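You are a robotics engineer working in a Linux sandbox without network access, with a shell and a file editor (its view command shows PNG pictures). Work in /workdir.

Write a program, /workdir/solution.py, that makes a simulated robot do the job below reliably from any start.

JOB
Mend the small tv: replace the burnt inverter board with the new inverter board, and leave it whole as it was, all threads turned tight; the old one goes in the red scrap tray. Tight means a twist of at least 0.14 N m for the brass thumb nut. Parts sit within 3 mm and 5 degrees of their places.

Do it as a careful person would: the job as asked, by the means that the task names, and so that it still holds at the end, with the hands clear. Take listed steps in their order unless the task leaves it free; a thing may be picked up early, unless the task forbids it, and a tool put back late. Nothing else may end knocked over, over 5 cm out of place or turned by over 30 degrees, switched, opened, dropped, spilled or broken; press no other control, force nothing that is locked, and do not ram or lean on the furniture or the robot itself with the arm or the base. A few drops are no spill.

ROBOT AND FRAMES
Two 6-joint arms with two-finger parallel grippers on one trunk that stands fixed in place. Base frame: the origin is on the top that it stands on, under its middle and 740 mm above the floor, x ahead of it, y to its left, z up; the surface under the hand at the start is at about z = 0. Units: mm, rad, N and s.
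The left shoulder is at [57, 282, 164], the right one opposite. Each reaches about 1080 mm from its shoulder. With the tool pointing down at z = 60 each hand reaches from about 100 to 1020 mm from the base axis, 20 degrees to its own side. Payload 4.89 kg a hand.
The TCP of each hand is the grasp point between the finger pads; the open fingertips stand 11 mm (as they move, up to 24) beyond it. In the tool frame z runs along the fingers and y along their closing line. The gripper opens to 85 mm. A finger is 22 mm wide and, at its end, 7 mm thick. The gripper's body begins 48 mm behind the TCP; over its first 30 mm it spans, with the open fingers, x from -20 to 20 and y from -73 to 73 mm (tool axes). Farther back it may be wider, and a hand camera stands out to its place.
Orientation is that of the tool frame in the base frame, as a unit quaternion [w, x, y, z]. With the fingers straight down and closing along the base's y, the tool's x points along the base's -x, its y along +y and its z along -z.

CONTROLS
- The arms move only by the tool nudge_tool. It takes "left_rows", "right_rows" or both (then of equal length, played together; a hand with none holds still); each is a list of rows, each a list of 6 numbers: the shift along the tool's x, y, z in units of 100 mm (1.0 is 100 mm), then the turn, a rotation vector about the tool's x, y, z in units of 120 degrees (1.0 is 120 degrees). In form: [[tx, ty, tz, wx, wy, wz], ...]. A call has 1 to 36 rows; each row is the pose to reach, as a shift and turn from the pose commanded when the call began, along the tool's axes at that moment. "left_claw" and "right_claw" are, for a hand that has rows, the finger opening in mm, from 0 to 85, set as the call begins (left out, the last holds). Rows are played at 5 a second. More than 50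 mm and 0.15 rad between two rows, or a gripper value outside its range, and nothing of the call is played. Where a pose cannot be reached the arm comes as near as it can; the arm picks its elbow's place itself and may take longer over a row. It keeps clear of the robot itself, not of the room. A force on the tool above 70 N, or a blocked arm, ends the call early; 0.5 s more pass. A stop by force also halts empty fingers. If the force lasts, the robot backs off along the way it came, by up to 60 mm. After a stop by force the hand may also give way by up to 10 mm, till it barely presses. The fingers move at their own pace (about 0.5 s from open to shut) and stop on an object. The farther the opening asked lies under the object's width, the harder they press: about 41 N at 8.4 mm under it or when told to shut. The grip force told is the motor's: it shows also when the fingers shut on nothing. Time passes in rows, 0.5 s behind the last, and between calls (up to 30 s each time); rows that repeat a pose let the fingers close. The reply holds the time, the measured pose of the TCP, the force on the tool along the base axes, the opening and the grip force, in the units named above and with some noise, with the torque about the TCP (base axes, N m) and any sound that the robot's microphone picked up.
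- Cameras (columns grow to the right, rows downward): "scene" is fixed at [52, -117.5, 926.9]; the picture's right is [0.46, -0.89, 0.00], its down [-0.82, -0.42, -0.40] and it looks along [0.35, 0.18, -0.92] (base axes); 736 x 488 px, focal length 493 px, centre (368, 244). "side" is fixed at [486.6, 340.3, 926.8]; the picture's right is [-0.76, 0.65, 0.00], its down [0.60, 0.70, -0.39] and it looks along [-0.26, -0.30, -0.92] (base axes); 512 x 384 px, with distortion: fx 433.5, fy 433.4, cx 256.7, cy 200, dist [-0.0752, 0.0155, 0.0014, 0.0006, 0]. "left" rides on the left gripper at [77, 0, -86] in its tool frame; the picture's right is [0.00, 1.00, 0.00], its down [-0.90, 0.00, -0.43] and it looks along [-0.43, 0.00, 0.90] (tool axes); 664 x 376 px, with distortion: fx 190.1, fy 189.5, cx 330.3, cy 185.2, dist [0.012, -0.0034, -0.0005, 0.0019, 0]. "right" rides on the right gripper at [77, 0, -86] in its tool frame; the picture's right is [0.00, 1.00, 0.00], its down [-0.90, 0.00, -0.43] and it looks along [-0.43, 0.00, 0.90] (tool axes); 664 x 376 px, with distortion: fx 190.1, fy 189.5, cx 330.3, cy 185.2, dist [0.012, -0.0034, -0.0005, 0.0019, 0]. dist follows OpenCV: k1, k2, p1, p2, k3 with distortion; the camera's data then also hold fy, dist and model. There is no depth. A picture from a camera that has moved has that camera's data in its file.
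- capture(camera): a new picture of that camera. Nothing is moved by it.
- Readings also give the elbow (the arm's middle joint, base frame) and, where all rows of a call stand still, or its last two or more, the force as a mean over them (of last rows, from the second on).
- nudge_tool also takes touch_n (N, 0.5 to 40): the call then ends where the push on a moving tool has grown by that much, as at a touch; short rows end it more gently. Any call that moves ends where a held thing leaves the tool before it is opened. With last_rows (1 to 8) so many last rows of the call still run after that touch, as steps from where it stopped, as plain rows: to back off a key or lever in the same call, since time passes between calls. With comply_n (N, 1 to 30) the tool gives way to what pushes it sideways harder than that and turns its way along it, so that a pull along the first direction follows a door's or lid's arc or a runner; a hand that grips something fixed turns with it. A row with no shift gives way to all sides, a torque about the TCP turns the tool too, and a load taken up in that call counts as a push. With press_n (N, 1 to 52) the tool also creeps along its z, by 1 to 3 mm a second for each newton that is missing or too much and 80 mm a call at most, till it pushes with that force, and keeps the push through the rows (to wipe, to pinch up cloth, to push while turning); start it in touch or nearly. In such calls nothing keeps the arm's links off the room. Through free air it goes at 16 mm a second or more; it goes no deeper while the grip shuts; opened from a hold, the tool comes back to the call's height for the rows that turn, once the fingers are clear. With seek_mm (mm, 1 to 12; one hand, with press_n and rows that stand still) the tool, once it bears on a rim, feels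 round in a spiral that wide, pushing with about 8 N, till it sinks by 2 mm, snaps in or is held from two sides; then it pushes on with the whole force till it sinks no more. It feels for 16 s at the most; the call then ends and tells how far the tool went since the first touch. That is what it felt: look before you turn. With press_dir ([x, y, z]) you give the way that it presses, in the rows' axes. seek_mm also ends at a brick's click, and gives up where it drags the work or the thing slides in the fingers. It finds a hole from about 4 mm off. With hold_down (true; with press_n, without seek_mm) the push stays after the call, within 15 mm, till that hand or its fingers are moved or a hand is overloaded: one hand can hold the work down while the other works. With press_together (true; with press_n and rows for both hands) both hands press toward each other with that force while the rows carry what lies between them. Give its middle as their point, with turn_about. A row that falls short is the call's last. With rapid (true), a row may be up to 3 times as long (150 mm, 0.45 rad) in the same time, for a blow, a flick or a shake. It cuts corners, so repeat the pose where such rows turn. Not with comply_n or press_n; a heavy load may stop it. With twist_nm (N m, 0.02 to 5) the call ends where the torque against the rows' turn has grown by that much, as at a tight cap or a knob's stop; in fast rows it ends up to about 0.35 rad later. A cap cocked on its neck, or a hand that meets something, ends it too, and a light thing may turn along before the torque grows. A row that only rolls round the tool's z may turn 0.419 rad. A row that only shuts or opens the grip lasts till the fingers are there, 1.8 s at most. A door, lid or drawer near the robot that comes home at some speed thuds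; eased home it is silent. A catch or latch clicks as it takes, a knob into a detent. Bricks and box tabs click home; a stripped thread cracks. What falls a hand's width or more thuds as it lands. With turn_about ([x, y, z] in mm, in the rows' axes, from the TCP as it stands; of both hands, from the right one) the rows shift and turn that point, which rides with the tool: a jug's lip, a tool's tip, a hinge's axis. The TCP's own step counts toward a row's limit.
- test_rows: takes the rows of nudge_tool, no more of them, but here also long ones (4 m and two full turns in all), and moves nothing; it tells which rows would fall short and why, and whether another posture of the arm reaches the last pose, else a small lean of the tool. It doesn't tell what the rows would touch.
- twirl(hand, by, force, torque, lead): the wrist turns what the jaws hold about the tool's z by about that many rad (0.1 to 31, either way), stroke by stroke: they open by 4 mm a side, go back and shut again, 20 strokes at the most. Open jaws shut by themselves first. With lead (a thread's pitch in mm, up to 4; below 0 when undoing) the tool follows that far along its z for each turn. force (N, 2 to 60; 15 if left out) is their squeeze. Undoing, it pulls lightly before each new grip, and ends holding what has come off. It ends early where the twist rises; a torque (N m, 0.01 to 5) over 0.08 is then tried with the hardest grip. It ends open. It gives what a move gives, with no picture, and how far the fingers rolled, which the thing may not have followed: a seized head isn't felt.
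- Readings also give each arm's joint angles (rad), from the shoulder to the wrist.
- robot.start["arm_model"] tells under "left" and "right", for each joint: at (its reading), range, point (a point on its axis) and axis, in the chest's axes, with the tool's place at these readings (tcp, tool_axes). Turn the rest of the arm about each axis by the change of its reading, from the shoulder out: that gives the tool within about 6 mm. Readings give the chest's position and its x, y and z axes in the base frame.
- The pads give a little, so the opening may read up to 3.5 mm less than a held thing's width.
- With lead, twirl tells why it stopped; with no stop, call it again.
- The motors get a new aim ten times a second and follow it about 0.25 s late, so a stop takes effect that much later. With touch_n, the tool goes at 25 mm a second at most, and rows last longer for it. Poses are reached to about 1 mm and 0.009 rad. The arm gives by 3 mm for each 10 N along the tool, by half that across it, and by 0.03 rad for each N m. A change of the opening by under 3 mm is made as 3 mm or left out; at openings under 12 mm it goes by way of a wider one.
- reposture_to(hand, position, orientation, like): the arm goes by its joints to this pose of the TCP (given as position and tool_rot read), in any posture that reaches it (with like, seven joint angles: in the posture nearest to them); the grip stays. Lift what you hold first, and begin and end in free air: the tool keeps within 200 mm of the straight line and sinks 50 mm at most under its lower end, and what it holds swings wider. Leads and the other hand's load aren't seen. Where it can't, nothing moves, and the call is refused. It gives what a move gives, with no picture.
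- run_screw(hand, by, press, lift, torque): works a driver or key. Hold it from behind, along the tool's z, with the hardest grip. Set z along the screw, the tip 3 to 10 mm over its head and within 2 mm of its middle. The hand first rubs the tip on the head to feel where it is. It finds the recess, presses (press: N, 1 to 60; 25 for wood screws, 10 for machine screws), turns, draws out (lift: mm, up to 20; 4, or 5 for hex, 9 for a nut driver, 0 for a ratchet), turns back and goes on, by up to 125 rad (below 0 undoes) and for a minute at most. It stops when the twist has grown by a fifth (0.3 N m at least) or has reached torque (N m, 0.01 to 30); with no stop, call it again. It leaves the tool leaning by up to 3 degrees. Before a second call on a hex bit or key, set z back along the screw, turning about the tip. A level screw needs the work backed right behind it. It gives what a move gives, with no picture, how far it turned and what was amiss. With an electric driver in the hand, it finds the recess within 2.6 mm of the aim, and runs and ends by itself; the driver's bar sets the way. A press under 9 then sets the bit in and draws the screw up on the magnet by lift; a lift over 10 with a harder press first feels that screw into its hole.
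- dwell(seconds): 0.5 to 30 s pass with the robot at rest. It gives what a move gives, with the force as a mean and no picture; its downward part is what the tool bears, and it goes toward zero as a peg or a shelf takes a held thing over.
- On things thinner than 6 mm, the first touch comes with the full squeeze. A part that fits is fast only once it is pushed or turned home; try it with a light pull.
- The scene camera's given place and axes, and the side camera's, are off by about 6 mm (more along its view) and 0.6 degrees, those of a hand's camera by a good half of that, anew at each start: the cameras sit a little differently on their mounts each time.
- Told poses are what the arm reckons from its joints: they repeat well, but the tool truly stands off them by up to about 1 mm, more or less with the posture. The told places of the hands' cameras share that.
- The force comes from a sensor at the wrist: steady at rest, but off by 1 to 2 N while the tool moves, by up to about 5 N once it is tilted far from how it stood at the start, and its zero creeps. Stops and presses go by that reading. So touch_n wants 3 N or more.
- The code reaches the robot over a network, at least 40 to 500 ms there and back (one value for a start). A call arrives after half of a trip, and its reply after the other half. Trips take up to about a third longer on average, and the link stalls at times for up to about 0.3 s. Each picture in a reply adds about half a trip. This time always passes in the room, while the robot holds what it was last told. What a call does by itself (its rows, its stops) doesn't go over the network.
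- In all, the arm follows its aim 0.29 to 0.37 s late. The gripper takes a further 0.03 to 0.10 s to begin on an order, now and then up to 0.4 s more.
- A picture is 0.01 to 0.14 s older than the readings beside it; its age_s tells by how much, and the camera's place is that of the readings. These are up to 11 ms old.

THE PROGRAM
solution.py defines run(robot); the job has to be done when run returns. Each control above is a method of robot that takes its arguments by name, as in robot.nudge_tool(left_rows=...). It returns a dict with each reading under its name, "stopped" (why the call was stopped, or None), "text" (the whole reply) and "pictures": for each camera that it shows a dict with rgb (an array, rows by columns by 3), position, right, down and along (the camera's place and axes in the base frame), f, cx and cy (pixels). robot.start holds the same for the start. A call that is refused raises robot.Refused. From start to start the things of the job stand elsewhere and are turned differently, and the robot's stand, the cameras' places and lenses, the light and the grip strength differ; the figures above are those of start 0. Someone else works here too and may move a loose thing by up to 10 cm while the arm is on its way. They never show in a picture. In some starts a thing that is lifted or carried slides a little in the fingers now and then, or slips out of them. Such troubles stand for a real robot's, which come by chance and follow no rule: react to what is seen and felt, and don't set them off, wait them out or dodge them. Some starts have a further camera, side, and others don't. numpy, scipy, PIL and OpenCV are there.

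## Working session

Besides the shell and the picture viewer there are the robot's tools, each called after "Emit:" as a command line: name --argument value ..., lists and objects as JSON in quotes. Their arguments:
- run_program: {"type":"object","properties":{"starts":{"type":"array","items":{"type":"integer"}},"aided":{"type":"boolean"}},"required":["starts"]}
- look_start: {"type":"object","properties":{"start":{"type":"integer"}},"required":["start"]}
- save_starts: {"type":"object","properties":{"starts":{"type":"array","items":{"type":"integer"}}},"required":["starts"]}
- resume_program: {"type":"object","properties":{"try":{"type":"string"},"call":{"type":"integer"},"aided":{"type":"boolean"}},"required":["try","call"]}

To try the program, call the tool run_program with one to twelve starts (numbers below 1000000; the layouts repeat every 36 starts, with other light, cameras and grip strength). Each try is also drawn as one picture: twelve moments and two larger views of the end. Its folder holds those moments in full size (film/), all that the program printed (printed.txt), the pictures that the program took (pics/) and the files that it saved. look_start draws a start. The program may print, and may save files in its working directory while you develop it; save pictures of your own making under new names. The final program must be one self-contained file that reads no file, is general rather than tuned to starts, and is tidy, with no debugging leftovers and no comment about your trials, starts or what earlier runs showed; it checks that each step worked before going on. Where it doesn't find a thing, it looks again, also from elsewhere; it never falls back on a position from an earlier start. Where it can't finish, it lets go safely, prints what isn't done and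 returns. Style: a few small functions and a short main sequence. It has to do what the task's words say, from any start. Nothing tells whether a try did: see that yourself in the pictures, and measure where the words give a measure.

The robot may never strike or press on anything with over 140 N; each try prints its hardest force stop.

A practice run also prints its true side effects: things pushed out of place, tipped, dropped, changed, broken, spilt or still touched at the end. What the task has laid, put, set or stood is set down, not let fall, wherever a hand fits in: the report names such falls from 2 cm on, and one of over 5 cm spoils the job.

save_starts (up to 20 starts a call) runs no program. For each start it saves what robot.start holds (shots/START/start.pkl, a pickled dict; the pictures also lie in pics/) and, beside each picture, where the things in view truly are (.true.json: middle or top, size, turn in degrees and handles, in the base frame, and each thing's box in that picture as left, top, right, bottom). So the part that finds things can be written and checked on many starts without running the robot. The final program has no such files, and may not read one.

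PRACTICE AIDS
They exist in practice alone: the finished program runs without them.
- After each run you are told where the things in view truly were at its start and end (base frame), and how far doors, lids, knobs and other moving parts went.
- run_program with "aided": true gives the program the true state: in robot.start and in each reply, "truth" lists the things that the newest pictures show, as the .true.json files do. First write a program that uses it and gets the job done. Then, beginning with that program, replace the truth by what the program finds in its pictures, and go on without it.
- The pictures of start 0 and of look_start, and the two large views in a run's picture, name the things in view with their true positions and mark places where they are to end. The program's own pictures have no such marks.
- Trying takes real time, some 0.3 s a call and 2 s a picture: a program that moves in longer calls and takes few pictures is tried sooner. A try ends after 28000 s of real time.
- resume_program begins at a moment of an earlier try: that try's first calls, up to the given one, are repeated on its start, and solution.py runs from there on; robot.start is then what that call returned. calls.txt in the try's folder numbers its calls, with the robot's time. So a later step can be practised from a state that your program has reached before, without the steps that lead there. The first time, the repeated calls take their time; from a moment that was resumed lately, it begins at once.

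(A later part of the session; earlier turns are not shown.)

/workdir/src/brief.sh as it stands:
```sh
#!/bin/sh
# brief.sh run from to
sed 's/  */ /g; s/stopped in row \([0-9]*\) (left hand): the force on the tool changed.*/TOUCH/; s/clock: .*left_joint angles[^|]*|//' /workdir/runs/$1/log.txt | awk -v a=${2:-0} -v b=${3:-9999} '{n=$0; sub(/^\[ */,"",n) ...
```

```bash
cd /workdir; cat src/e_job.py
```

```text
# ---------------------------------------------------------------- the work

LOOKOUTS = (pose(330, 300, 400), pose(250, 0, 380, -60), pose(130, 120, 380, -170), pose(330, 300, 400, 140))
RIGHT_HAND_REST = pose(255, -158, 680, 30)
PITCH, THREAD = 0.8, 4.8  # of the studs, and how far a nut runs down on them


class Bench:
    """The left hand, the things, and what is known of where they are."""

    def __init__(self, robot):
        self.robot, self.hand = robot, Hand(robot, 'left')
        self.tv, self.tray = television(), scrap_tray()
        self.old = inverter('burnt board', DARK, ANY, mounted=True)
        self.new = inverter('new board', GREEN, WARM, mounted=False)
        self.frame, self.cover = insulating_frame(), steel_cover()
        self.nuts = [thumb_nut(-STUD), thumb_nut(STUD)]
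        self.things = [self.tv, self.tray, self.old, self.new, self.frame, self.cover, *self.nuts]
        self.held = self.grasp = None
        self.spots = np.zeros((0, 3))

    # ---- finding

    def look(self):
        """A view from the hand. What it holds is measured in it and then left out of it."""
        view, thing = self.hand.look(), self.held
        if thing:
            expected = compose(self.hand.pose, inverse(self.grasp.hand))
            starts = [compose(expected, pose(x)) for x in (0, -3, 3, -6, 6, -9, 9)]
            seen = best_fit(thing.shape, view, starts, (5, 5) if thing in self.nuts else (5, 5, 3, 3, 3))
            thing.pose = expected if seen is None else seen
            self.grasp = Grasp(compose(inverse(thing.pose), self.hand.pose), self.grasp.width, self.grasp.opening)
            view.hide(thing.corners())
        return view

    def spot(self, thing, view, span):
        """Seek a thing within span of where it was; true if the view shows it."""
        around = pose(220, 50) if thing.pose is None else at_height(thing.pose, 0)
        starts = [compose(p, pose(x)) for p in search(thing.outline, view, around, span) for x in (0, -3, 3)]
        twins = [other.pose for other in self.nuts if thing in self.nuts and other is not thing]
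        seen = best_fit(thing.shape, view, [p for p in starts if all(apart(p, q) > 20 for q in twins)], (20, 20, 8, 8))
        if seen is None or abs(seen[2]) > 15:
            return False
        seen = fit(thing.shape, [view], [at_height(seen, 0)], (20, 20, 0, 8))
        seen[3] -= thing.symmetry * round((seen[3] - around[3]) / thing.symmetry)
        thing.pose = seen
        for part in self.things:
            if part.mounted and thing is self.tv:
                part.pose = compose(seen, part.seat)
        return True

    def find(self, thing):
        """Look for a thing from one place after another."""
        near = [] if thing.pose is None else [pose(*thing.pose[:2], z, neutral_yaw(thing.pose) + turn)
                                              for z, turn in ((150, 0), (200, 100), (200, -100))]
        for lookout, span in [*((p, 160) for p in near), *((p, 450) for p in LOOKOUTS)]:
            if self.hand.can_reach(lookout):
                self.hand.travel(lookout)
                if self.spot(thing, self.look(), span):
                    return
        if not self.spot(thing, View(self.robot.capture(camera='scene')['pictures']['scene'], np.zeros(6)), 450):
            raise Trouble(f'the {thing.name} is nowhere to be seen')

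    def still_there(self, thing, view):
        """Measure a thing anew; false if it had to be sought elsewhere or has moved much."""
        before = thing.pose
        if not self.spot(thing, view, 130):
            self.find(thing)
            return False
        return apart(before, thing.pose) < 12 and abs(wrap(before[3] - thing.pose[3])) < 8

    def prepare(self):
        """Move the right arm aside, find the things, measure the camera's mount and map the bare table."""
        right = Hand(self.robot, 'right')
        for hand, p in ((self.hand, at_height(self.hand.aim, 420)), (right, at_height(right.aim, 450)),
                        (self.hand, LOOKOUTS[0]), (right, RIGHT_HAND_REST)):
            if not hand.follow([p]):
                raise Trouble(f'the {hand.name} hand cannot get clear')
        views = []
        for lookout in LOOKOUTS:
            self.hand.travel(lookout)
            views.append(self.look())
        for thing in (self.tv, self.tray, self.new):
            if not any(self.spot(thing, view, 450) for view in views):
                self.find(thing)
        if not any(self.calibrate() for _ in range(3)):
            raise Trouble('the hand camera cannot be matched to the TV')
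        self.spots = free_spots(views, self.things)

    def calibrate(self):
        """Find the mount with which views of the TV from all sides agree; true if they do."""
        tv, views, starts = self.tv, [], []
        for z, turn in ((200, 135), (130, 135), (130, 45), (130, -45), (130, -135), (HOVER, wrist(tv.pose))):
            self.hand.travel(pose(*tv.pose[:2], z, neutral_yaw(tv.pose) + turn))
            view = self.look()
            seen = best_fit(tv.shape, view, search(tv.shape, view, tv.pose, 40), (20, 20, 15, 8))
            if seen is not None:
                views.append(view)
                starts.append(seen)
        if len(views) > 3:
            starts[0] = at_height(starts[0], 0)
            seen = fit(tv.shape, views, starts, (30, 30, 0, 10, 0, 0, 5, 5, 8, .5, .5, .5), (4, 4, 3, 2, 2))
            if min(agreement(tv.shape, view, seen) for view in views) > 0.62:
                return self.spot(tv, views[-1], 40)
        self.hand.mount[:] = 0
        self.find(tv)
        return False

    # ---- places: each gives the poses at which a thing may be set down there

    def on_table(self, thing):
        others = [other for other in self.things if other is not thing and not other.mounted]
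        length, room = (0, 42) if thing in self.nuts else (35, 55)
        spots = self.spots[np.argsort(np.linalg.norm(self.spots[:, :2] - thing.pose[:2], axis=1))]
        options = []
        for turn in (0, 90, -90):
            yaws = np.array([neutral_yaw(p) for p in spots]) + turn
            half = length * np.c_[np.cos(np.radians(yaws)), np.sin(np.radians(yaws)), 0 * yaws]
            gaps = np.min([other.gap(spots + side * half) for other in others for side in (-1, 0, 1)], axis=0)
            options += [(i, pose(*spots[i], yaws[i])) for i in np.flatnonzero(gaps > room)[:40:13]]
        return [p for _, p in sorted(options, key=lambda option: option[0])]

    def in_tray(self, thing):
        shifts = itertools.product((0, 18, -18), (0, 22, -22), (0, 180))
        return [compose(self.tray.pose, pose(x, y, 4, yaw)) for x, y, yaw in shifts]

    def on_studs(self, thing):
        return [compose(self.tv.pose, thing.seat + pose(z=THREAD if thing in self.nuts else 0))]

    # ---- handling

    def target(self, thing, grasp, place):
        """The first pose of the place at which the hand can set the thing down in this grasp."""
        return next((p for p in place(thing) if self.hand.can_reach(compose(p, grasp.hand))), None)

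    def choose_grasp(self, thing, place):
        """A grasp that serves for the place or, failing that, for shifting the thing to a better spot."""
        for aim, options in ((place, thing.grasps[:1] if place == self.on_studs else thing.grasps),
                             (self.on_table, thing.grasps)):
            for grasp in options:
                if self.hand.can_reach(compose(thing.pose, grasp.hand)) and self.target(thing, grasp, aim) is not None:
                    return grasp, aim
        raise Trouble(f'the {thing.name} is out of reach')

    def come_down_on(self, thing, grasp):
        """Lower the open fingers around a thing, after a fresh look at it."""
        self.hand.travel(above(compose(thing.pose, grasp.hand)), opening=grasp.opening)
        if not self.still_there(self.tv if thing.mounted else thing, self.look()):
            raise Trouble(f'the {thing.name} was not where it had been')
        goal = compose(thing.pose, grasp.hand)
        self.hand.travel(above(goal))
        self.hand.feel(goal[2])
        if self.hand.pose[2] > goal[2] + 3:
            raise Trouble(f'the fingers met something above the {thing.name}')

    def pick(self, thing, grasp):
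        self.come_down_on(thing, grasp)
        if thing.mounted and thing in self.nuts:
            self.unscrew()
        self.hand.set_opening(grasp.width - 10)
        if abs(self.hand.opening - grasp.width) > 4:
            raise Trouble(f'the fingers missed the {thing.name}')
        if not self.hand.feel(HOVER, force=12) and self.hand.opening > grasp.width - 4:
            raise Trouble(f'the {thing.name} does not come free')
        self.held, self.grasp, thing.mounted = thing, grasp, False

    def hover(self, thing, place):
        """Carry the held thing to above its place, and measure both; gives the hand's pose for setting it down."""
        support = {self.on_studs: self.tv, self.in_tray: self.tray}.get(place)
        target = self.target(thing, self.grasp, place)
        if target is None:
            raise Trouble(f'no place for the {thing.name} is in reach')
        self.hand.travel(above(compose(target, self.grasp.hand)), step=35)
        view = self.look()
        if support:
            target = compose(inverse(support.pose), target)
            if not self.still_there(support, view):
                raise Trouble(f'the {support.name} was not where it had been')
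            target = compose(support.pose, target)
        return compose(target, self.grasp.hand)

    def put(self, thing, place):
        """Lower the held thing until it rests at the height of its place, and let go."""
        goal = self.hover(thing, place)
        self.hand.travel(above(goal))
        self.hand.feel(goal[2] - 8, step=4)
        if place == self.on_studs and self.hand.pose[2] > goal[2] + 2:
            self.hand.nudge([self.hand.aim] * 3, press_n=6, seek_mm=3)
            self.hand.feel(goal[2] - 8, step=4)
        if not -6 < self.hand.pose[2] - goal[2] < (2 if place == self.on_studs else 4):
            if place == self.on_table:
                self.spots = self.spots[np.linalg.norm(self.spots[:, :2] - goal[:2], axis=1) > 70]
            raise Trouble(f'the {thing.name} did not come to rest at its place')
        thing.pose = compose(self.hand.pose, inverse(self.grasp.hand))
        self.hand.set_opening(self.grasp.opening)
        self.held, thing.mounted = None, place == self.on_studs
        self.hand.follow([above(self.hand.aim)], step=20)

    def recover(self):
        """After trouble: note if the load is gone, and rise."""
        if self.held:
            self.hand.set_opening(self.grasp.width - 10)
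            if self.hand.opening < self.grasp.width - 4:
                self.held.pose = pose(*compose(self.hand.pose, inverse(self.grasp.hand))[:4])
                self.held = None
        if not self.held:
            self.hand.set_opening(min(self.hand.opening + 12, 85))
        self.hand.follow([above(self.hand.aim)], step=20)

    def bring(self, thing, place):
        """Move a thing to a place, trying again after any trouble."""
        aim = place
        for _ in range(10):
            try:
                if not self.held:
                    grasp, aim = self.choose_grasp(thing, place)
                    self.pick(thing, grasp)
                self.put(thing, aim)
                if aim == place:
                    return
            except Trouble as trouble:
                last = trouble
                self.recover()
        raise last

    # ---- nuts

    def unscrew(self):
        for _ in range(6):
            self.hand.twirl(by=-20, lead=-PITCH, force=35)
            if 'come off' in self.hand.stopped:
                return
        raise Trouble('a thumb nut does not come off')

    def tighten(self, nut):
        """Run a nut down from the top of its thread until the twist is well above what counts as tight."""
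        grasp = nut.grasps[0]
        self.come_down_on(nut, Grasp(grasp.hand + pose(z=THREAD), grasp.width, grasp.opening))
        rolled = 0
        for torque in (0.25, 0.25, 0.25, 0.25, 0.21, 0.18):
            self.hand.feel(nut.seat[2] + grasp.hand[2] + max(THREAD - PITCH * rolled / (2 * np.pi), 0))
            rolled += self.hand.twirl(by=16, lead=PITCH, force=25, torque=torque)
            if 'nothing' in self.hand.stopped:
                nut.mounted = False
                raise Trouble('a thumb nut is not on its stud')
            if 'twist' in self.hand.stopped:
                break
        else:
            raise Trouble('a thumb nut does not get tight')
        self.hand.follow([above(self.hand.aim)], step=20)

    def fasten(self, nut):
        for _ in range(4):
            try:
                if not nut.mounted:
                    self.bring(nut, self.on_studs)
                return self.tighten(nut)
            except Trouble as trouble:
                last = trouble
                self.recover()
        raise last


def free_spots(views, things):
    """Points of bare table with nothing tall near the hand's way to them from the inner lane."""
    xs, ys = np.arange(-200., 800, 10), np.arange(-600., 800, 10)
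    points = np.stack(np.broadcast_arrays(xs[None], ys[:, None], 0), -1)
    known = np.min([thing.gap(points.reshape(-1, 3)) for thing in things], axis=0).reshape(len(ys), -1) < 40
    distance = np.linalg.norm(points[..., :2] - ARM_AXIS, axis=-1)
    bare = known | (distance < 240)
    for view in views:
        colours, seen = view.from_above(xs, ys, 0)
        tint = cv2.blur(np.diff(np.log(np.maximum(colours, 0) + 10), axis=-1), (3, 3))
        table = np.median(tint[seen & ~known & (np.hypot(*np.moveaxis(points[..., :2] - (200, 100), -1, 0)) < 280)], 0)
        bare |= seen & (abs(tint - table) < 0.05).all(-1)
    bare = cv2.morphologyEx(np.uint8(bare), cv2.MORPH_CLOSE, np.ones((3, 3)))
    room = 10 * cv2.distanceTransform(bare, cv2.DIST_L2, 5)
    bearings, distances = np.radians(np.arange(-110, 30, 1.5)), np.arange(INNER_LANE + 15, 830, 15.)
    spots = ARM_AXIS + distances[None, :, None] * np.c_[np.cos(bearings), np.sin(bearings)][:, None]
    cells = np.float32((spots - (xs[0], ys[0])) / 10)
    way = np.minimum.accumulate(cv2.remap(room, cells, None, cv2.INTER_LINEAR), axis=1)
    return np.c_[spots[way > 105], np.zeros((way > 105).sum())]


def steps(bench):
    yield 'finding the things', bench.prepare
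    for part in (*bench.nuts, bench.cover, bench.frame):
        yield f'taking off the {part.name}', functools.partial(bench.bring, part, bench.on_table)
    yield 'putting the burnt board in the tray', functools.partial(bench.bring, bench.old, bench.in_tray)
    for part in (bench.new, bench.frame, bench.cover):
        yield f'mounting the {part.name}', functools.partial(bench.bring, part, bench.on_studs)
    for nut in bench.nuts:
        yield 'fastening a thumb nut', functools.partial(bench.fasten, nut)


def run(robot):
    bench = Bench(robot)
    todo = list(steps(bench))
    try:
        while todo:
            todo[0][1]()
            todo.pop(0)
        print('The TV is mended.')
    except (Trouble, robot.Refused) as trouble:
        print(f'Stopped: {trouble}. Not done: {"; ".join(name for name, _ in todo)}.')
    bench.hand.follow([at_height(bench.hand.aim, 250)])
```

```bash
cd /workdir; ls src; cat src/guard.py src/dev.py src/dev2.py; cat brief.sh; cat lab.py; cat ds.py; python3 summ.py
```

```text
a_head.py
b_vision.py
brief.sh
c_motion.py
d_things.py
dev.py
dev2.py
ds.pkl
ds.py
e_job.py
guard.py
lab.py
m1.pkl
m2.pkl
mk.sh
t1.py
t10.py
t2.py
t3.py
t4.py
t5.py
t6.py
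t7.py
t8.py
t9.py
x1.py
x2.py

import time, pickle
np.set_printoptions(suppress=True, precision=1, linewidth=200)
class Guard:
    def __init__(s,robot,calls=900,secs=2400):
        s._r=robot; s.start=robot.start; s.Refused=robot.Refused; s._c=calls; s._t=time.time(); s._s=secs; s._n=0; s.spent={}; s.truth={}; s.last=robot.start; s.note(robot.start)
    def note(s,r):
        seen={}
        for t in r.get('truth',[]):
            if 'centre' in t: seen.setdefault(t['name'],[]).append(t)
        s.truth.update(seen); s.seen=seen
    def __getattr__(s,name):
        def f(**kw):
            s._n+=1
            if s._n>s._c or time.time()-s._t>s._s: raise SystemExit('budget')
            t=time.time(); r=getattr(s._r,name)(**kw); a=s.spent.setdefault(name,[0,0.]); a[0]+=1; a[1]+=time.time()-t
            if name=='capture': s.note(r)
            if 'clock' in r: s.last=r
            s.reply=r
            return r
        return f
    def report(s): print('real',round(time.time()-s._t),{k:(v[0],round(v[1])) for k,v in s.spent.items()})
LOG=open('log.txt','w')
G=[None]; DEPTH=[0]
def log(*a): print(f"[{G[0]._n:3d} {G[0].last['clock']:6.1f}]"+'  '*DEPTH[0],*a,file=LOG,flush=True)
NAMES={'TV':'small television','scrap tray':'red scrap tray','burnt board':'burnt inverter board','new board':'new inverter board','insulating frame':'insulating frame','steel cover':'steel cover','thumb nut':'brass thumb nut'}
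def show(a):
    if isinstance(a,Thing): return a.name+str(a.pose)
    if isinstance(a,Grasp): return 'G'+str(a.hand)
    if isinstance(a,View): return 'view'
    if isinstance(a,tuple): return ' '.join(map(show,a))
    return getattr(a,'__name__',None) or str(a)
def true(th):
    ts=G[0].seen.get(NAMES[th.name],[])
    if not ts or th.pose is None: return ''
    t=min(ts,key=lambda t:np.linalg.norm(np.array(t['centre'][:2])-th.pose[:2]))
    return f"true {t['centre']} {t['yaw']} tilt {t['tilt']}"
def trace(cls,name,post=None,pre=True):
    f=getattr(cls,name,None)
    if f is None: return
    @functools.wraps(f)
    def g(self,*a,**k):
        if pre: log(name,*map(show,a),k or ''); DEPTH[0]+=1
        try: r=f(self,*a,**k)
        except Exception as e:
            log('!!',name,type(e).__name__,e); raise
        finally:
            if pre: DEPTH[0]-=1
        if post: log(name,'->',post(self,r,*a,**k))
        return r
    setattr(cls,name,g)
for n in ('prepare','bring','pick','put','recover','tighten','unscrew','find','check','fasten','release'): trace(Bench,n)
trace(Bench,'calibrate',lambda s,r:f'{r} mount {np.round(s.hand.mount,2).tolist()}')
trace(Bench,'spot',lambda s,r,th,v,*a,**k:f'{r} {show(th)} {true(th)} agree {agreement(th.shape,v,th.pose) if r else 0:.2f}',False)
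trace(Hand,'look',lambda s,r:f'hand {s.pose} open {s.opening}',False)
_look=Bench.look
def look(s):
    r=_look(s)
    if s.held: log(f'held {show(s.held)} {show(s.grasp)} {true(s.held)}')
    return r
Bench.look=look
trace(Bench,'choose_grasp',lambda s,r,*a:show(r),False)
trace(Bench,'hover',lambda s,r,*a:show(r),False)
trace(Hand,'feel',lambda s,r,z,*a,**k:f'{z:.1f} {r} at {s.pose} F {G[0].reply["left_force"]} {s.stopped[:70]}',False)
trace(Hand,'set_opening',lambda s,r,o:f'{o} {s.opening}',False)
trace(Hand,'twirl',lambda s,r,**k:f'{k} rolled {r} at {s.pose} open {s.opening} {s.stopped[:90]}',False)
_bf=best_fit
def best_fit(shape,view,starts,slack,*a,**k):
    r=_bf(shape,view,starts,slack,*a,**k)
    if r is None: log('best_fit none')
    return r
_init=Hand.nudge
def _nudge(s,*a,**k):
    r=_init(s,*a,**k)
    if not r and "row's line" not in s.stopped or 'seek_mm' in k: log('nudge',k,s.pose,G[0].reply['text'][:500].replace('\n',' | '))
    return r
Hand.nudge=_nudge
_run=run
def run(robot):
    g=G[0]=Guard(robot,2500,3000)
    try: _run(g)
    except SystemExit as e: print('EXIT',e)
    except Exception:
        import traceback; traceback.print_exc(file=LOG); print(traceback.format_exc()[-600:])
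    print('clock',g.last['clock']); g.report()
_feel=Hand.feel
def feel(s,z,force=5,step=5):
    if force==12: log('X gripped'); s.look()
    r=_feel(s,z,force,step)
    if force==12: log('X lifted'); s.look()
    return r
Hand.feel=feel
_so=Hand.set_opening
def so(s,o):
    if o>s.opening+5: log('X setdown'); s.look()
    return _so(s,o)
Hand.set_opening=so
 0 cov  270  -47  -98 | new  108  137   31 | tray  386  283   88 | leaf  608   73  -97 | 4 [  52 -118  927] set()
 1 cov  200 -219  -87 | new  225  151   98 | tray  400  263  -80 | leaf  576 -150  -76 | 4 [393 656 772] set()
 2 cov  250 -179  -34 | new  138  198  117 | tray  402  168  -88 | leaf  624   -6  -90 | 4 [257 656 644] set()
 3 cov  190 -138  -90 | new  323  279  158 | tray  498  232  -98 | leaf  557 -107  -94 | 4 [  21  -99 1083] set()
 4 cov  142    3  -95 | new  -46  160   73 | tray  277  360  -98 | leaf  469  131  -88 | 4 [ -17 -647  488] set()
 5 cov  150 -105  -80 | new  -83  266  -21 | tray  227  224  -66 | leaf  468   65  -90 | 4 [-442  708 1055] set()
 6 cov  199 -178  -66 | new  154  212  -43 | tray  384  269  -90 | leaf  589  -81 -101 | 4 [102 725 643] set()
 7 cov  245  -79 -124 | new  192  216   96 | tray  355  275  120 | leaf  588  -27  -90 | 4 [ 222  983 1008] set()
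 8 cov  156 -137  -95 | new  110   88    0 | tray  350  248 -115 | leaf  522 -119 -104 | 4 [ 540 -840 1216] set()
 9 cov  165 -135  -76 | new   44  247 -112 | tray                | leaf  478  -14  -93 | 4 [367 678 723] set()
10 cov  179 -116  -73 | new  240  173  107 | tray  405  236 -111 | leaf  546 -191  -98 | 4 [589 738 684] set()
11 cov  236 -241  -21 | new  127  170   34 | tray  366  186  -36 | leaf  619  -83  -90 | 4 [-90 293 920] set()
12 cov  239 -145 -107 | new   79  131   45 | tray  343  169 -112 | leaf  580  -30  -90 | 4 [504 884 902] set()
13 cov  217 -107 -116 | new  145  147 -177 | tray  350  236  -60 | leaf  605  -69  -95 | 4 [ 37 739 656] set()
14 cov  218 -187  -71 | new  133  105  154 | tray  418  238  -63 | leaf  546 -161  -87 | 4 [ 394 -665  990] set()
15 cov  240 -120 -137 | new  152  229  -17 | tray  363  243  -73 | leaf  613   57  -91 | 4 [ 86 708 631] set()
16 cov  229 -160  -92 | new  157  120  138 | tray  408  188 -114 | leaf  551 -177  -85 | 4 [302 730 680] set()
17 cov  164 -142  -96 | new    0  178  -82 | tray  251  168   13 | leaf  474  106  -91 | 4 [-105    9  831] set()
18 cov  154 -147 -100 | new   42  199 -169 | tray  257  249 -101 | leaf  488   25  -99 | 4 [-355 -541  917] set()
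19 cov  240 -135 -127 | new  129  153  -51 | tray  434  232  -91 | leaf  623 -118  -89 | 4 [ 522 -638  926] set()
20 cov  270  -25  -29 | new  187  432   52 | tray  416  415  -97 | leaf  623  101  -87 | 4 [ 328 -373  938] set()
21 cov  229 -152  -44 | new  144  291    6 | tray  424  225  -89 | leaf  604   16  -90 | 4 [439 658 793] set()
22 cov  204 -167 -106 | new  116  146   95 | tray  366  147  -72 | leaf  568  -15  -90 | 4 [ 15 621 651] set()
23 cov  241   47  -98 | new  145  284  -12 | tray  322  456  -63 | leaf  577   34  -94 | 4 [-168 -144  851] set()
24 cov  190  -92  -87 | new   44   85  179 | tray  332  243  -96 | leaf  586    9  -99 | 4 [ 103 -661  703] set()
25 cov  195 -128  -90 | new  170  206 -167 | tray  392  251  -92 | leaf  578  -54  -90 | 4 [564 418 977] set()
26 cov  253  -78 -138 | new   94  189  106 | tray  364  286 -124 | leaf  605  -28  -93 | 4 [ 334 -675  672] set()
27 cov  248 -195  -60 | new  235  118  156 | tray                | leaf  611  -74  -93 | 4 [134 818 644] set()
28 cov  251 -136 -130 | new  161  253  131 | tray  514  210 -106 | leaf  619 -136  -89 | 4 [ 602 1166 1315] set()
29 cov  219 -232  -84 | new  164   79   50 | tray  421  243  -79 | leaf  538 -108  -93 | 4 [140 721 696] set()
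30 cov  237 -121  -76 | new  319  151 -168 | tray                | leaf  582   34  -80 | 4 [ 129 -755  658] set()
31 cov  238 -155  -63 | new  123  149   78 | tray  386  226  -83 | leaf  599  -56  -83 | 4 [  58   -1 1078] set()
32 cov  167 -137  -72 | new   70  245 -126 | tray                | leaf  506  -97  -90 | 4 [-103   -1  832] set()
33 cov  259 -204  -50 | new  141  191   14 | tray  371  161  120 | leaf  606  -95  -90 | 4 [446 626 734] set()
34 cov  226 -220 -105 | new  132  121   61 | tray  471  166    0 | leaf  622 -184  -88 | 4 [230 628 620] set()
35 cov  222 -171  -95 | new  184  102 -168 | tray  390  229 -118 | leaf  598 -143  -82 | 4 [-282  634 1090] set()cat: brief.sh: No such file or directory
cat: lab.py: No such file or directory
cat: ds.py: No such file or directory
```

```bash
cd /workdir/src; cat mk.sh brief.sh lab.py ds.py; echo ------; cat t9.py; echo -----; cat t10.py; ls ../dev ../pics | head -50; nproc
```

```text
#!/bin/sh
cd /workdir/src
if [ "$1" = final ]; then cat a_head.py b_vision.py c_motion.py d_things.py e_job.py | sed -e :a -e '/^\n*$/{$d;N;ba' -e '}' > ../solution.py
else cat a_head.py b_vision.py c_motion.py d_things.py e_job.py guard.py dev.py $1 > ../solution.py; fi
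python3 -c "import ast;ast.parse(open('/workdir/solution.py').read())" && wc -l ../solution.py
#!/bin/sh
# brief.sh run from to
sed 's/  */ /g; s/stopped in row \([0-9]*\) (left hand): the force on the tool changed.*/TOUCH/; s/clock: .*left_joint angles[^|]*|//' /workdir/runs/$1/log.txt | awk -v a=${2:-0} -v b=${3:-9999} '{n=$0; sub(/^\[ */,"",n); n=n+0; if(n>=a&&n<=b) print}' | grep -v "look -> hand\|\] X \|best_fit none\|!! \(bring\|fasten\)" | cut -c1-${W:-230}
import sys,glob,ast,re,time,pickle
sys.path.insert(0,'/workdir/dev'); sys.path.insert(0,'/workdir')
import os
for part in ('a_head','b_vision','c_motion','d_things'):
    if os.path.exists(f'/workdir/src/{part}.py'): exec(open(f'/workdir/src/{part}.py').read())
from cam import load; from mont import mont
from summ import truth
np.set_printoptions(suppress=True,precision=2,linewidth=170)
def pics(run):
    """pictures of an x1 run: tag, opening, hand pose, truth, file"""
    f=sorted(glob.glob(f'/workdir/runs/{run}/pics/*left.png'))[1:]; out=[]
    for l,x in zip([l for l in open(f'/workdir/runs/{run}/log.txt') if l.startswith('PIC')],f):
        m=re.match(r'PIC \d+ (\S+) (\S+) (\[.*?\]) (.*)',l); out.append((m[1],float(m[2]),np.array(eval(m[3])),eval(m[4]),x))
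    return out
def draw(v,items,scale=3,crop=None,mask=False):
    im=v.picture['rgb'][:,:,::-1].copy()
    if mask: im[v.clear==0]=im[v.clear==0]//2+np.uint8([60,0,60])
    im=cv2.resize(im,None,fx=scale,fy=scale,interpolation=cv2.INTER_CUBIC)
    for shape,p in items:
        px=v.project(placed(p,v.outline(shape,p))); _,_,st,off=v.edges(shape,p,2)
        for q,s,f in zip(px,st,off):
            cv2.circle(im,tuple(np.round(((q+.5)*scale-.5)*4).astype(int).tolist()),4,((255,255,0) if s>2.5 and abs(f)<.8 else (0,0,255)) if s==s else (255,0,255),-1,cv2.LINE_AA,2)
    if crop: im=im[int(crop[1]*scale):int(crop[3]*scale),int(crop[0]*scale):int(crop[2]*scale)]
    return im

def looks(run):
    """(file, hand pose, log line, mount) per look of a dev run"""
    L=open(f'/workdir/runs/{run}/log.txt').read().split('\n')
    f=sorted(glob.glob(f'/workdir/runs/{run}/pics/*left.png'))[1:]
    m=[eval(l.split('mount ')[1]) for l in L if 'calibrate -> True' in l]
    ls=[l for l in L if 'look -> hand' in l]
    return [(x,arr(l,'hand '),l,np.array(m[-1] if m else [0]*6,float)) for x,l in zip(f,ls)]
def arr(l,key):
    return np.array(re.search(re.escape(key)+r'\[(.*?)\]',l)[1].replace(',',' ').split(),float)
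def hview(k,o):
    v=View(load(k[0]),k[3].copy()); v.hide_fingers(k[1][:3],o); return v
# dataset: (thing name, kind, look, opening, pose) from dev runs, with the pose refined near the belief
exec(open('lab.py').read())
T={'steel cover':steel_cover(),'insulating frame':insulating_frame(),'burnt board':inverter('o',DARK,ANY,True),'new board':inverter('o',GREEN,WARM,True),'thumb nut':thumb_nut(0)}
out=[]
for run in sorted(os.path.basename(p) for p in glob.glob('/workdir/runs/019_*')):
    L=open(f'/workdir/runs/{run}/log.txt').read().split('\n'); K=iter(looks(run)); cur=None; tag=''; bad=False
    for i,l in enumerate(L):
        m=re.search(r'\] +pick ([a-z ]+)\[',l)
        if m: cur=m[1]; G=arr(l,' G'); P=arr(l,cur); tag='hover'
        if '] ' in l and ' X ' in l: tag=l.split('X ')[1].strip()
        if ' put ' in l: tag='carried'
        if 'tighten' in l: cur=None
        if 'left the tool' in l or 'did not come to rest' in l: break
        if 'look -> hand' in l:
            k=next(K); o=float(l.split('open ')[1])
            if not cur: continue
            v=hview(k,o); th=T[cur]; h=k[1]
            p=P.copy() if tag=='hover' else compose(h,inverse(G))
            if tag=='hover' and p[2]<20: p[2]=0; p[4:]=0
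            if cur=='thumb nut': b=fit(th.shape,[v],[p],(5,5))
            elif tag=='hover': b=best_fit(th.shape,v,[compose(p,pose(x)) for x in (0,-2,2)],(5,5,0,3))
            else: b=best_fit(th.shape,v,[compose(p,pose(x,0,z)) for x in (0,-3,3) for z in (0,-3,-6,-9)],(5,5,3,3,3))
            ok=b is not None
            if not ok: b=fit(th.shape,[v],[p],(5,5,0,3))
            out.append((run,cur,tag,k,o,b,p,ok,agreement(th.shape,v,b)))
pickle.dump(out,open('ds.pkl','wb'))
for n in T:
    for tag in ('hover','gripped','lifted','carried','setdown'):
        print(n,tag,np.sort([round(d[-1],2) for d in out if d[1]==n and d[2]==tag]))
------
exec(open('lab.py').read())
ims=[]
def at(run,n):
    return [k for k in looks(run) if int(k[2][1:4])==n][0]
k=at('019_start38',54); v=hview(k,35); c=v.project(np.array([[80,-327,7.]]))[0].astype(int); ims.append(draw(v,[],9,(c[0]-25,c[1]-20,c[0]+25,c[1]+20)))
ims.append(cv2.imread(k[0]))
import glob
ims.append(cv2.resize(cv2.imread(sorted(glob.glob('/workdir/runs/019_start41/film/*'))[-1]),None,fx=1,fy=1))
k=looks('019_start41')[2]; v=hview(k,85); xs,ys=np.arange(-300.,500,1.4),np.arange(500.,-500,-1.4)
im=np.uint8(np.clip(v.from_above(xs,ys,0)[0],0,255))[:,:,::-1].copy()
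for x in range(-200,500,100):
    for y in range(-400,500,100): cv2.drawMarker(im,(int((x+300)/1.4),int((500-y)/1.4)),(0,0,255) if x or y else (255,255,0),cv2.MARKER_CROSS,8)
ims.append(im)
mont(ims,cols=2,scale=.9)
-----
exec(open('lab.py').read())
D=pickle.load(open('ds.pkl','rb')); ims=[]
for n,cnt in (('insulating frame',4),('burnt board',2)):
  for d in sorted([d for d in D if d[1]==n],key=lambda d:d[-1])[:cnt]:
    v=hview(d[3],d[4]); c=v.project(d[5][None,:3])[0].astype(int); ims.append(draw(v,[],2.5,(c[0]-65,max(c[1]-120,0),c[0]+65,c[1]+90))); print(d[0],d[2],d[-1])
for d in [d for d in D if d[1]=='insulating frame' and d[2]=='hover' and d[5][2]<5][:4]:
    v=hview(d[3],d[4]); c=v.project(d[5][None,:3])[0].astype(int); ims.append(draw(v,[],3.2,(c[0]-50,max(c[1]-80,0),c[0]+50,c[1]+80))); print(d[0],d[2],d[-1])
mont(ims,cols=5,scale=.85)
../dev:
ba.py
ba1.py
ba2.py
ba3.py
base.py
boards.txt
cam.py
e1.py
e10.py
e11.py
e12.py
e2.py
e3.py
e4.py
e5.py
e6.py
e7.py
e8.py
e9.py
mont.py
p1.pkl
p2.pkl
util.py
vis.py

../pics:
m0.png
m1.png
m2.png
m3.png
z.png
2
```

```bash
cd /workdir/src; W=170 ./brief.sh ../runs/019_start43 1 400 2>&1 | head -220
```

```text
[ 13 26.0] spot -> True TV[ 240.1 -82.4 0. -125.1 0. 0. ] true [286.0, -107.0, 32.0] -124.0 tilt 0 agree 0.86
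[ 13 26.0] spot -> True scrap tray[351.8 273.6 0. -60.2 0. 0. ] true [355.0, 274.0, 13.0] 120.0 tilt 0 agree 0.81
[ 13 26.0] spot -> True new board[187.7 214.6 0. 95.3 0. 0. ] true [192.0, 216.0, 7.0] 96.0 tilt 0 agree 0.94
[ 13 26.0] calibrate 
[ 25 44.6] spot -> True TV[ 245.8 -79.4 0. -124.9 0. 0. ] true [286.0, -107.0, 32.0] -124.0 tilt 0 agree 0.97
[ 25 44.6] calibrate -> True mount [3.67, 1.82, 7.96, 0.09, -0.32, -0.15]
[ 25 44.6] bring thumb nut[ 275.6 -36.7 54.8 -124.9 0. 0. ] on_table 
[ 27 44.6] choose_grasp -> G[ 0. 0. 27.2 0. 0. 0. ] on_table
[ 27 44.6] pick thumb nut[ 275.6 -36.7 54.8 -124.9 0. 0. ] G[ 0. 0. 27.2 0. 0. 0. ] 
[ 29 46.8] spot -> True TV[ 245.8 -79.3 0. -124.9 0. 0. ] true [286.0, -107.0, 32.0] -124.0 tilt 0 agree 0.92
[ 31 50.0] feel -> 82.0 True at [ 275.5 -37.1 81.9 -125.1 -0.2 -0.1] F [-0.1, -0.8, -0.2] 
[ 31 50.0] unscrew 
[ 32 117.8] twirl -> {'by': -20, 'lead': -0.8, 'force': 35} rolled 16.581 at [274.2 -35.8 84. 104.6 -0.5 -0.5] open 34.4 
[ 33 180.3] twirl -> {'by': -20, 'lead': -0.8, 'force': 35} rolled 12.566 at [274.3 -36.6 85.6 104.3 -0.6 0.3] open 34.4 
[ 34 226.1] twirl -> {'by': -20, 'lead': -0.8, 'force': 35} rolled 9.425 at [273.9 -36.2 92. 104.2 -0.6 0.7] open 22.1 it has come off its thread and is still held
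[ 35 227.0] set_opening -> 12 22.1
[ 37 228.6] feel -> 110.0 True at [273.8 -36.1 110.4 104.2 -0.6 0.7] F [0.1, -0.4, -1.1] 
[ 38 228.6] put thumb nut[ 275.5 -36.7 54.8 -124.9 0. 0. ] on_table 
[ 41 234.7] held thumb nut[189.2 13.8 83.5 -55.2 -0.1 -0.4] G[-0.5 -0.9 27.2 0. 0. -0. ] true [188.0, 14.0, 90.0] 124.0 tilt 1
[ 41 234.7] hover -> [186.8 14.6 27.2 -55.1 0. -0. ]
[ 43 241.0] feel -> 19.2 False at [186.9 14.7 26.7 -55.2 -0.2 0.2] F [0.2, -1.2, 0.5] TOUCH
[ 45 242.2] set_opening -> 35 35.5
[ 46 243.9] bring thumb nut[ 216. -122. 54.8 -124.9 0. 0. ] on_table 
[ 48 243.9] choose_grasp -> G[ 0. 0. 27.2 0. 0. 0. ] on_table
[ 48 243.9] pick thumb nut[ 216. -122. 54.8 -124.9 0. 0. ] G[ 0. 0. 27.2 0. 0. 0. ] 
[ 50 247.1] spot -> True TV[ 245.8 -79.6 0. -124.8 0. 0. ] true [286.0, -107.0, 32.0] -124.0 tilt 0 agree 0.98
[ 52 250.3] feel -> 82.0 True at [ 217. -122.3 81.8 -124.8 0.1 -0.1] F [0.0, 0.0, -0.1] 
[ 52 250.3] unscrew 
[ 53 318.5] twirl -> {'by': -20, 'lead': -0.8, 'force': 35} rolled 16.406 at [ 214.9 -121.3 83.3 94.9 -0.1 -0.4] open 34.4 
[ 54 394.6] twirl -> {'by': -20, 'lead': -0.8, 'force': 35} rolled 15.708 at [ 215.1 -121.1 85.5 94.6 -0.5 0.5] open 34.4 
[ 55 425.9] twirl -> {'by': -20, 'lead': -0.8, 'force': 35} rolled 6.283 at [ 215. -121. 91.2 94.5 -0.5 0.8] open 22.1 it has come off its thread and is still held
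[ 56 426.8] set_opening -> 12 22.1
[ 58 428.4] feel -> 110.0 True at [ 214.6 -120.7 110.6 94.5 -0.6 0.7] F [0.6, -0.5, -0.7] 
[ 59 428.4] put thumb nut[ 216.2 -122.3 54.8 -124.8 0. 0. ] on_table 
[ 62 434.3] held thumb nut[154.9 -41.8 82.3 -62.8 0. -0.2] G[-1.3 -0.9 27.2 0. -0. 0. ] true [154.0, -41.0, 90.0] 117.0 tilt 1
[ 62 434.3] hover -> [152.3 -39.8 27.2 -62.8 0. 0. ]
[ 64 440.6] feel -> 19.2 False at [152.2 -39.7 26.3 -62.7 0. 0. ] F [0.4, -1.1, 0.3] TOUCH
[ 66 441.8] set_opening -> 35 35.2
[ 67 443.6] bring steel cover[ 245.8 -79.6 53.6 -124.8 0. 0. ] on_table 
[ 69 443.6] choose_grasp -> G[ 0. 0. 24. 0. 0. 0.] on_table
[ 69 443.6] pick steel cover[ 245.8 -79.6 53.6 -124.8 0. 0. ] G[ 0. 0. 24. 0. 0. 0.] 
[ 71 446.8] spot -> True TV[ 245.2 -79. 0. -124.8 0. 0. ] true [286.0, -106.0, 32.0] -125.0 tilt 0 agree 0.96
[ 73 450.3] feel -> 77.6 True at [ 245.8 -78.8 77.4 -124.6 0.1 0.2] F [0.1, -0.3, 0.1] 
[ 74 451.4] set_opening -> 40 49.9
[ 76 453.6] feel -> 110.0 True at [ 244.9 -79. 110.1 -125. 0.1 0.1] F [-0.6, -0.6, -1.6] 
[ 77 453.6] put steel cover[ 245.2 -79. 53.6 -124.8 0. 0. ] on_table 
[ 80 459.9] held steel cover[134.1 62.9 84.5 31.5 0.2 0.1] G[-1.3 0.5 24.7 0.3 0.1 -0. ] true [133.0, 63.0, 91.0] 32.0 tilt 0
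[ 80 459.9] hover -> [131.4 62. 24.7 32.2 0.1 -0. ]
[ 82 466.4] feel -> 16.7 False at [132.1 62.2 23.8 32.2 0.3 -0. ] F [-0.5, -0.7, 0.5] TOUCH
[ 84 467.6] set_opening -> 68 68.0
[ 85 469.4] bring insulating frame[ 245.2 -79. 38.6 -124.8 0. 0. ] on_table 
[ 87 469.4] choose_grasp -> G[ 0. 0. 24.5 0. 0. 0. ] on_table
[ 87 469.4] pick insulating frame[ 245.2 -79. 38.6 -124.8 0. 0. ] G[ 0. 0. 24.5 0. 0. 0. ] 
[ 89 475.2] spot -> True TV[ 245.4 -79. 0. -124.8 0. 0. ] true [286.0, -106.0, 32.0] -125.0 tilt 0 agree 0.94
[ 91 479.3] feel -> 63.1 True at [ 245.4 -79.1 63.1 -124.8 -0. -0.2] F [-0.7, -0.8, 0.3] 
[ 92 480.6] set_opening -> 40 49.9
[ 94 483.4] feel -> 110.0 True at [ 245.3 -79.1 109.9 -124.8 -0. -0.2] F [-0.3, -0.3, -1.0] 
[ 95 483.4] put insulating frame[ 245.4 -79. 38.6 -124.8 0. 0. ] on_table 
[ 98 490.1] held insulating frame[ 305.1 -356.8 84.9 26.5 -0.3 -0.1] G[-0.9 -0.1 25.5 -0. 0.1 -0. ] true [304.0, -357.0, 93.0] 27.0 tilt 0
[ 98 490.1] hover -> [ 304.3 -357.8 25.5 26.5 0.1 -0. ]
[100 496.7] feel -> 17.5 False at [ 304.7 -358.8 24.8 26.6 -0.1 -0.1] F [-0.3, -0.7, 0.7] TOUCH
[102 497.9] set_opening -> 68 68.0
[103 499.6] bring burnt board[ 245.4 -79. 37. -124.8 0. 0. ] in_tray 
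[105 499.6] choose_grasp -> G[ 0. 0. 27.5 0. 0. 0. ] in_tray
[105 499.6] pick burnt board[ 245.4 -79. 37. -124.8 0. 0. ] G[ 0. 0. 27.5 0. 0. 0. ] 
[107 505.8] spot -> True TV[ 245.1 -78.5 0. -124.9 0. 0. ] true [286.0, -106.0, 32.0] -125.0 tilt 0 agree 0.95
[109 509.9] feel -> 64.5 True at [ 245.2 -79. 64.4 -125. -0.1 -0.1] F [0.4, -0.9, 0.4] 
[110 511.0] set_opening -> 16 25.9
[112 513.8] feel -> 110.0 True at [ 244.9 -78.8 109.7 -125. -0.1 -0.1] F [0.2, -0.5, -0.9] 
[113 513.8] put burnt board[ 245.1 -78.5 37. -124.9 0. 0. ] in_tray 
[116 517.8] held burnt board[353.1 273.6 81.4 -60.3 0.1 0.2] G[-0.4 -1. 28. 0.2 -0.3 -0. ] true [352.0, 274.0, 89.0] -60.0 tilt 0
[116 517.8] spot -> True scrap tray[356.7 274.2 0. -60.2 0. 0. ] true [355.0, 274.0, 13.0] 120.0 tilt 0 agree 0.93
[116 517.8] hover -> [355.6 274. 32. -60. -0.3 -0. ]
[118 524.3] feel -> 24.0 False at [356. 274.3 31.3 -60.1 -0.5 0. ] F [0.0, -0.9, -0.2] TOUCH
[120 525.5] set_opening -> 40 40.0
[121 527.0] bring new board[187.7 214.6 0. 95.3 0. 0. ] on_studs 
[129 527.0] choose_grasp -> G[ -5.5 0. 29.9 180. 20. 0. ] on_table
[129 527.0] pick new board[187.7 214.6 0. 95.3 0. 0. ] G[ -5.5 0. 29.9 180. 20. 0. ] 
[131 529.5] spot -> True new board[193.3 215.9 0. 95.3 0. 0. ] true [192.0, 216.0, 7.0] 96.0 tilt 0 agree 0.84
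[133 535.0] feel -> 29.9 True at [193.7 210.6 30.1 -84.4 20.1 0.1] F [0.3, -1.6, -0.2] 
[134 536.1] set_opening -> 16 25.9
[136 540.3] feel -> 110.0 True at [193.7 210.8 110.1 -84.4 20.1 0.1] F [0.2, -1.3, -1.6] 
[137 540.3] put new board[193.3 215.9 0. 95.3 0. 0. ] on_table 
[140 542.1] held new board[236. 188.2 78.3 62.8 -0.5 0.2] G[ -5.4 0.8 31.2 -179.7 19.4 -0. ] true [235.0, 189.0, 86.0] 63.0 tilt 0
[140 542.1] hover -> [ 231.4 184. 31.2 -116.7 19.4 -0. ]
[142 548.3] feel -> 23.2 False at [ 231.4 183.9 30.7 -116.9 19.6 0.2] F [0.2, -1.3, 0.6] TOUCH
[144 549.6] set_opening -> 40 40.0
[147 551.1] choose_grasp -> G[ 0. 0. 27.5 0. 0. 0. ] on_studs
[147 551.1] pick new board[234.7 188.4 -0.4 62.7 -0.3 -0.1] G[ 0. 0. 27.5 0. 0. 0. ] 
[149 556.6] spot -> True new board[234.8 188.8 0. 62.9 0. 0. ] true [234.0, 189.0, 7.0] 63.0 tilt 0 agree 0.88
[151 562.0] feel -> 27.5 True at [235. 189. 27.3 62.8 0. -0.3] F [0.1, -0.7, -0.3] 
[152 563.1] set_opening -> 16 25.9
[154 567.3] feel -> 110.0 True at [235. 189.1 110.1 62.8 0.3 0.2] F [0.2, -0.6, -1.3] 
[155 567.3] put new board[234.8 188.8 0. 62.9 0. 0. ] on_studs 
[158 575.1] held new board[ 246.9 -78.7 82.8 -124.6 -0.7 -0.1] G[ 0.8 -1.1 28.2 0.1 0.5 0. ] true [246.0, -78.0, 91.0] -124.0 tilt 0
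[158 575.1] spot -> True TV[ 245.3 -78.7 0. -124.9 0. 0. ] true [286.0, -106.0, 32.0] -125.0 tilt 0 agree 0.95
[158 575.1] hover -> [ 243.9 -78.8 65.2 -124.8 0.5 0. ]
[160 580.9] feel -> 57.2 False at [ 244.4 -79. 64.3 -124.5 0.4 -0.2] F [0.2, -0.2, 0.5] TOUCH
[162 582.1] set_opening -> 40 40.0
[163 583.4] bring insulating frame[ 305.5 -358.3 -0.7 26.6 -0.2 -0.1] on_studs 
[165 583.4] choose_grasp -> G[ 0. 0. 24.5 0. 0. 0. ] on_studs
[165 583.4] pick insulating frame[ 305.5 -358.3 -0.7 26.6 -0.2 -0.1] G[ 0. 0. 24.5 0. 0. 0. ] 
[167 589.6] spot -> True insulating frame[ 305.3 -359.1 0. 26.4 0. 0. ] true [305.0, -359.0, 8.0] 27.0 tilt 0 agree 0.84
[169 595.2] feel -> 24.5 True at [ 304.6 -359.5 24.7 26.1 0.1 -0.2] F [0.5, -0.7, -0.3] 
[170 596.3] set_opening -> 40 49.9
[172 600.7] feel -> 110.0 True at [ 304.6 -359. 110.2 26.1 0.1 -0.2] F [0.2, -0.7, -0.9] 
[173 600.7] put insulating frame[ 305.3 -359.1 0. 26.4 0. 0. ] on_studs 
[176 607.4] held insulating frame[ 246.5 -79.6 84.7 -125.1 0.2 -0.2] G[ 0.1 -0.9 25.8 0.2 -0. -0. ] true [246.0, -79.0, 93.0] -125.0 tilt 0
[176 607.4] spot -> True TV[ 245.3 -78.7 0. -124.8 0. 0. ] true [286.0, -106.0, 32.0] -125.0 tilt 0 agree 0.94
[176 607.4] hover -> [ 244.5 -78.3 64.4 -124.6 -0. -0. ]
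[178 612.3] feel -> 56.4 False at [ 244.8 -78.9 63.1 -124.7 0.1 -0.1] F [0.0, -0.9, 0.1] TOUCH
[180 613.5] set_opening -> 68 68.0
[181 614.9] bring steel cover[133.4 62.4 -0.9 31.8 0.2 -0. ] on_studs 
[183 614.9] choose_grasp -> G[ 0. 0. 24. 0. 0. 0.] on_studs
[183 614.9] pick steel cover[133.4 62.4 -0.9 31.8 0.2 -0. ] G[ 0. 0. 24. 0. 0. 0.] 
[185 620.7] spot -> True steel cover[132.3 62.8 0. 32.7 0. 0. ] true [132.0, 62.0, 6.0] 32.0 tilt 0 agree 0.87
[187 626.3] feel -> 24.0 True at [132.3 62.9 23.9 32.5 -0.2 -0.1] F [-0.1, -0.2, -0.6] 
[188 627.4] set_opening -> 40 49.9
[190 631.8] feel -> 110.0 True at [132.1 63. 109.8 32.5 -0.2 -0.1] F [-0.4, -0.3, -1.6] 
[191 631.8] put steel cover[132.3 62.8 0. 32.7 0. 0. ] on_studs 
[194 638.1] held steel cover[ 246. -79. 85. -124.5 0.3 0.2] G[ 0.1 -0.9 24.7 0.1 -0.1 -0. ] true [246.0, -78.0, 91.0] -124.0 tilt 0
[194 638.1] spot -> True TV[ 245.1 -78.8 0. -124.8 0. 0. ] true [286.0, -106.0, 32.0] -125.0 tilt 0 agree 0.94
[194 638.1] hover -> [ 244.3 -78.3 78.3 -124.8 -0.1 -0. ]
[196 642.2] feel -> 70.3 False at [ 245. -78.3 77.7 -125. -0.3 -0.2] F [-0.5, -0.6, 0.3] TOUCH
[198 643.4] set_opening -> 68 68.0
[199 644.5] fasten thumb nut[188.1 14.8 -0.5 -55.2 -0.2 0.2] 
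[199 644.5] bring thumb nut[188.1 14.8 -0.5 -55.2 -0.2 0.2] on_studs 
[201 644.5] choose_grasp -> G[ 0. 0. 27.2 0. 0. 0. ] on_studs
[201 644.5] pick thumb nut[188.1 14.8 -0.5 -55.2 -0.2 0.2] G[ 0. 0. 27.2 0. 0. 0. ] 
[203 647.8] spot -> True thumb nut[188. 14. 0. -55. 0. 0.] true [187.0, 15.0, 7.0] 125.0 tilt 0 agree 0.76
[205 653.1] feel -> 27.2 True at [187.7 13.8 27. -54.7 -0.2 0.2] F [0.0, -1.1, -0.6] 
[206 654.2] set_opening -> 12 22.4
[208 658.4] feel -> 110.0 True at [188.2 14.1 109.9 -54.7 -0.2 0.2] F [0.3, -0.8, -1.1] 
[209 658.4] put thumb nut[188. 14. 0. -55. 0. 0.] on_studs 
[212 662.0] held thumb nut[ 276.1 -35.1 82.8 -124.6 0.2 -0.1] G[ 1.6 -0.6 27.2 0. 0. -0. ] true [275.0, -35.0, 89.0] 55.0 tilt 0
[212 662.0] spot -> True TV[ 244.8 -78.5 0. -124.9 0. 0. ] true [286.0, -106.0, 32.0] -125.0 tilt 0 agree 0.91
[212 662.0] hover -> [ 273.2 -36.8 86.8 -124.9 0. 0. ]
[214 665.6] feel -> 78.8 False at [ 273. -36.4 87. -125.1 0.2 -0.2] F [0.2, -0.9, 0.4] TOUCH
[216 666.8] set_opening -> 35 35.5
[217 668.0] tighten thumb nut[ 274.4 -35.4 59.8 -125.1 0.2 -0.2] 
[219 668.9] spot -> True TV[ 245. -78.4 0. -124.9 0. 0. ] true [286.0, -106.0, 32.0] -125.0 tilt 0 agree 0.91
[221 671.9] feel -> 86.8 True at [ 275.3 -36.1 86.9 -125.1 -0.5 -0. ] F [0.6, -0.4, -0.7] 
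[222 672.8] feel -> 86.8 True at [ 275.3 -36.1 86.9 -125.1 -0.5 -0. ] F [0.9, -0.3, -0.5] 
[223 735.9] twirl -> {'by': 16, 'lead': 0.8, 'force': 25, 'torque': 0.25} rolled 16.005 at [ 273.6 -35.5 84.4 -141.5 -0.6 -0.4] open 34.4 
[224 736.8] feel -> 84.8 True at [ 273.6 -35.5 84.4 -141.5 -0.6 -0.4] F [0.7, -0.5, -0.2] 
[225 799.8] twirl -> {'by': 16, 'lead': 0.8, 'force': 25, 'torque': 0.25} rolled 16.005 at [ 273.7 -35.1 81.5 -157.7 -0.5 -0.4] open 33.9 
[226 800.7] feel -> 82.7 True at [ 273.6 -35. 82.7 -157.7 -0.5 -0.4] F [-0.1, -0.7, -0.2] 
[227 845.4] twirl -> {'by': 16, 'lead': 0.8, 'force': 25, 'torque': 0.25} rolled 6.999 at [273.7 -34.9 81.5 -39.7 0.2 -0.3] open 34.4 the twist at the wrist rose to the t
[228 846.5] fasten thumb nut[153.6 -40.5 -0.9 -62.7 0. -0. ] 
[228 846.5] bring thumb nut[153.6 -40.5 -0.9 -62.7 0. -0. ] on_studs 
[230 846.5] choose_grasp -> G[ 0. 0. 27.2 0. 0. 0. ] on_studs
[230 846.5] pick thumb nut[153.6 -40.5 -0.9 -62.7 0. -0. ] G[ 0. 0. 27.2 0. 0. 0. ] 
[232 848.9] spot -> True thumb nut[153.2 -39.9 0. -63. 0. 0. ] true [152.0, -39.0, 7.0] 117.0 tilt 0 agree 1.00
[234 854.3] feel -> 27.2 True at [153.3 -40.8 27.4 -62.9 -0.3 -0.1] F [0.6, -1.1, 0.0] 
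[235 855.4] set_opening -> 12 22.1
[237 859.6] feel -> 110.0 True at [153. -40.6 109.8 -62.9 -0.5 -0.1] F [0.4, -0.2, -0.7] 
[238 859.6] put thumb nut[153.2 -39.9 0. -63. 0. 0. ] on_studs 
[241 862.8] held thumb nut[ 217.2 -119.8 82.3 -124.5 -0.1 -0.1] G[ 2.2 -0.8 27.2 0. 0. -0. ] true [217.0, -120.0, 89.0] 55.0 tilt 0
[241 862.8] spot -> True TV[ 244.8 -78.3 0. -124.9 0. 0. ] true [285.0, -106.0, 32.0] -124.0 tilt 0 agree 0.98
[241 862.8] hover -> [ 213.2 -122.4 86.8 -124.9 0. 0. ]
[243 866.2] feel -> 78.8 False at [ 213.5 -122.4 87.8 -125. -0.1 -0.1] F [0.0, 2.4, -1.9] TOUCH
[245 867.4] set_opening -> 35 35.5
[246 868.5] tighten thumb nut[ 215.4 -121.1 60.6 -125. -0.1 -0.1] 
[248 869.4] spot -> True TV[ 244.8 -78.3 0. -124.9 0. 0. ] true [285.0, -106.0, 32.0] -124.0 tilt 0 agree 0.99
[250 872.6] feel -> 86.8 True at [ 215.3 -121. 87.3 -125. -0.1 -0.1] F [0.2, -0.8, 0.1] 
[251 873.5] feel -> 86.8 True at [ 215.3 -121. 87.4 -125. -0.1 0.1] F [0.5, -0.8, 0.2] 
[252 936.5] twirl -> {'by': 16, 'lead': 0.8, 'force': 25, 'torque': 0.25} rolled 16.005 at [ 214.3 -120.8 85.4 -140.8 0.6 -0.3] open 34.4 
[253 937.4] feel -> 84.8 True at [ 214. -120.7 84.3 -140.8 0.6 -0.3] F [0.1, -0.7, -0.5] 
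[254 999.3] twirl -> {'by': 16, 'lead': 0.8, 'force': 25, 'torque': 0.25} rolled 16.005 at [ 214.1 -120.3 83.5 -157.7 1. 0.3] open 34.4 
[255 1000.2] feel -> 82.7 True at [ 214.2 -120.6 82.4 -157.7 1. 0.3] F [0.0, -0.9, 0.1] 
[256 1044.5] twirl -> {'by': 16, 'lead': 0.8, 'force': 25, 'torque': 0.25} rolled 7.173 at [ 214.1 -120.6 79.8 -43.1 -0.4 0.5] open 34.4 the twist at the wrist rose to th
```

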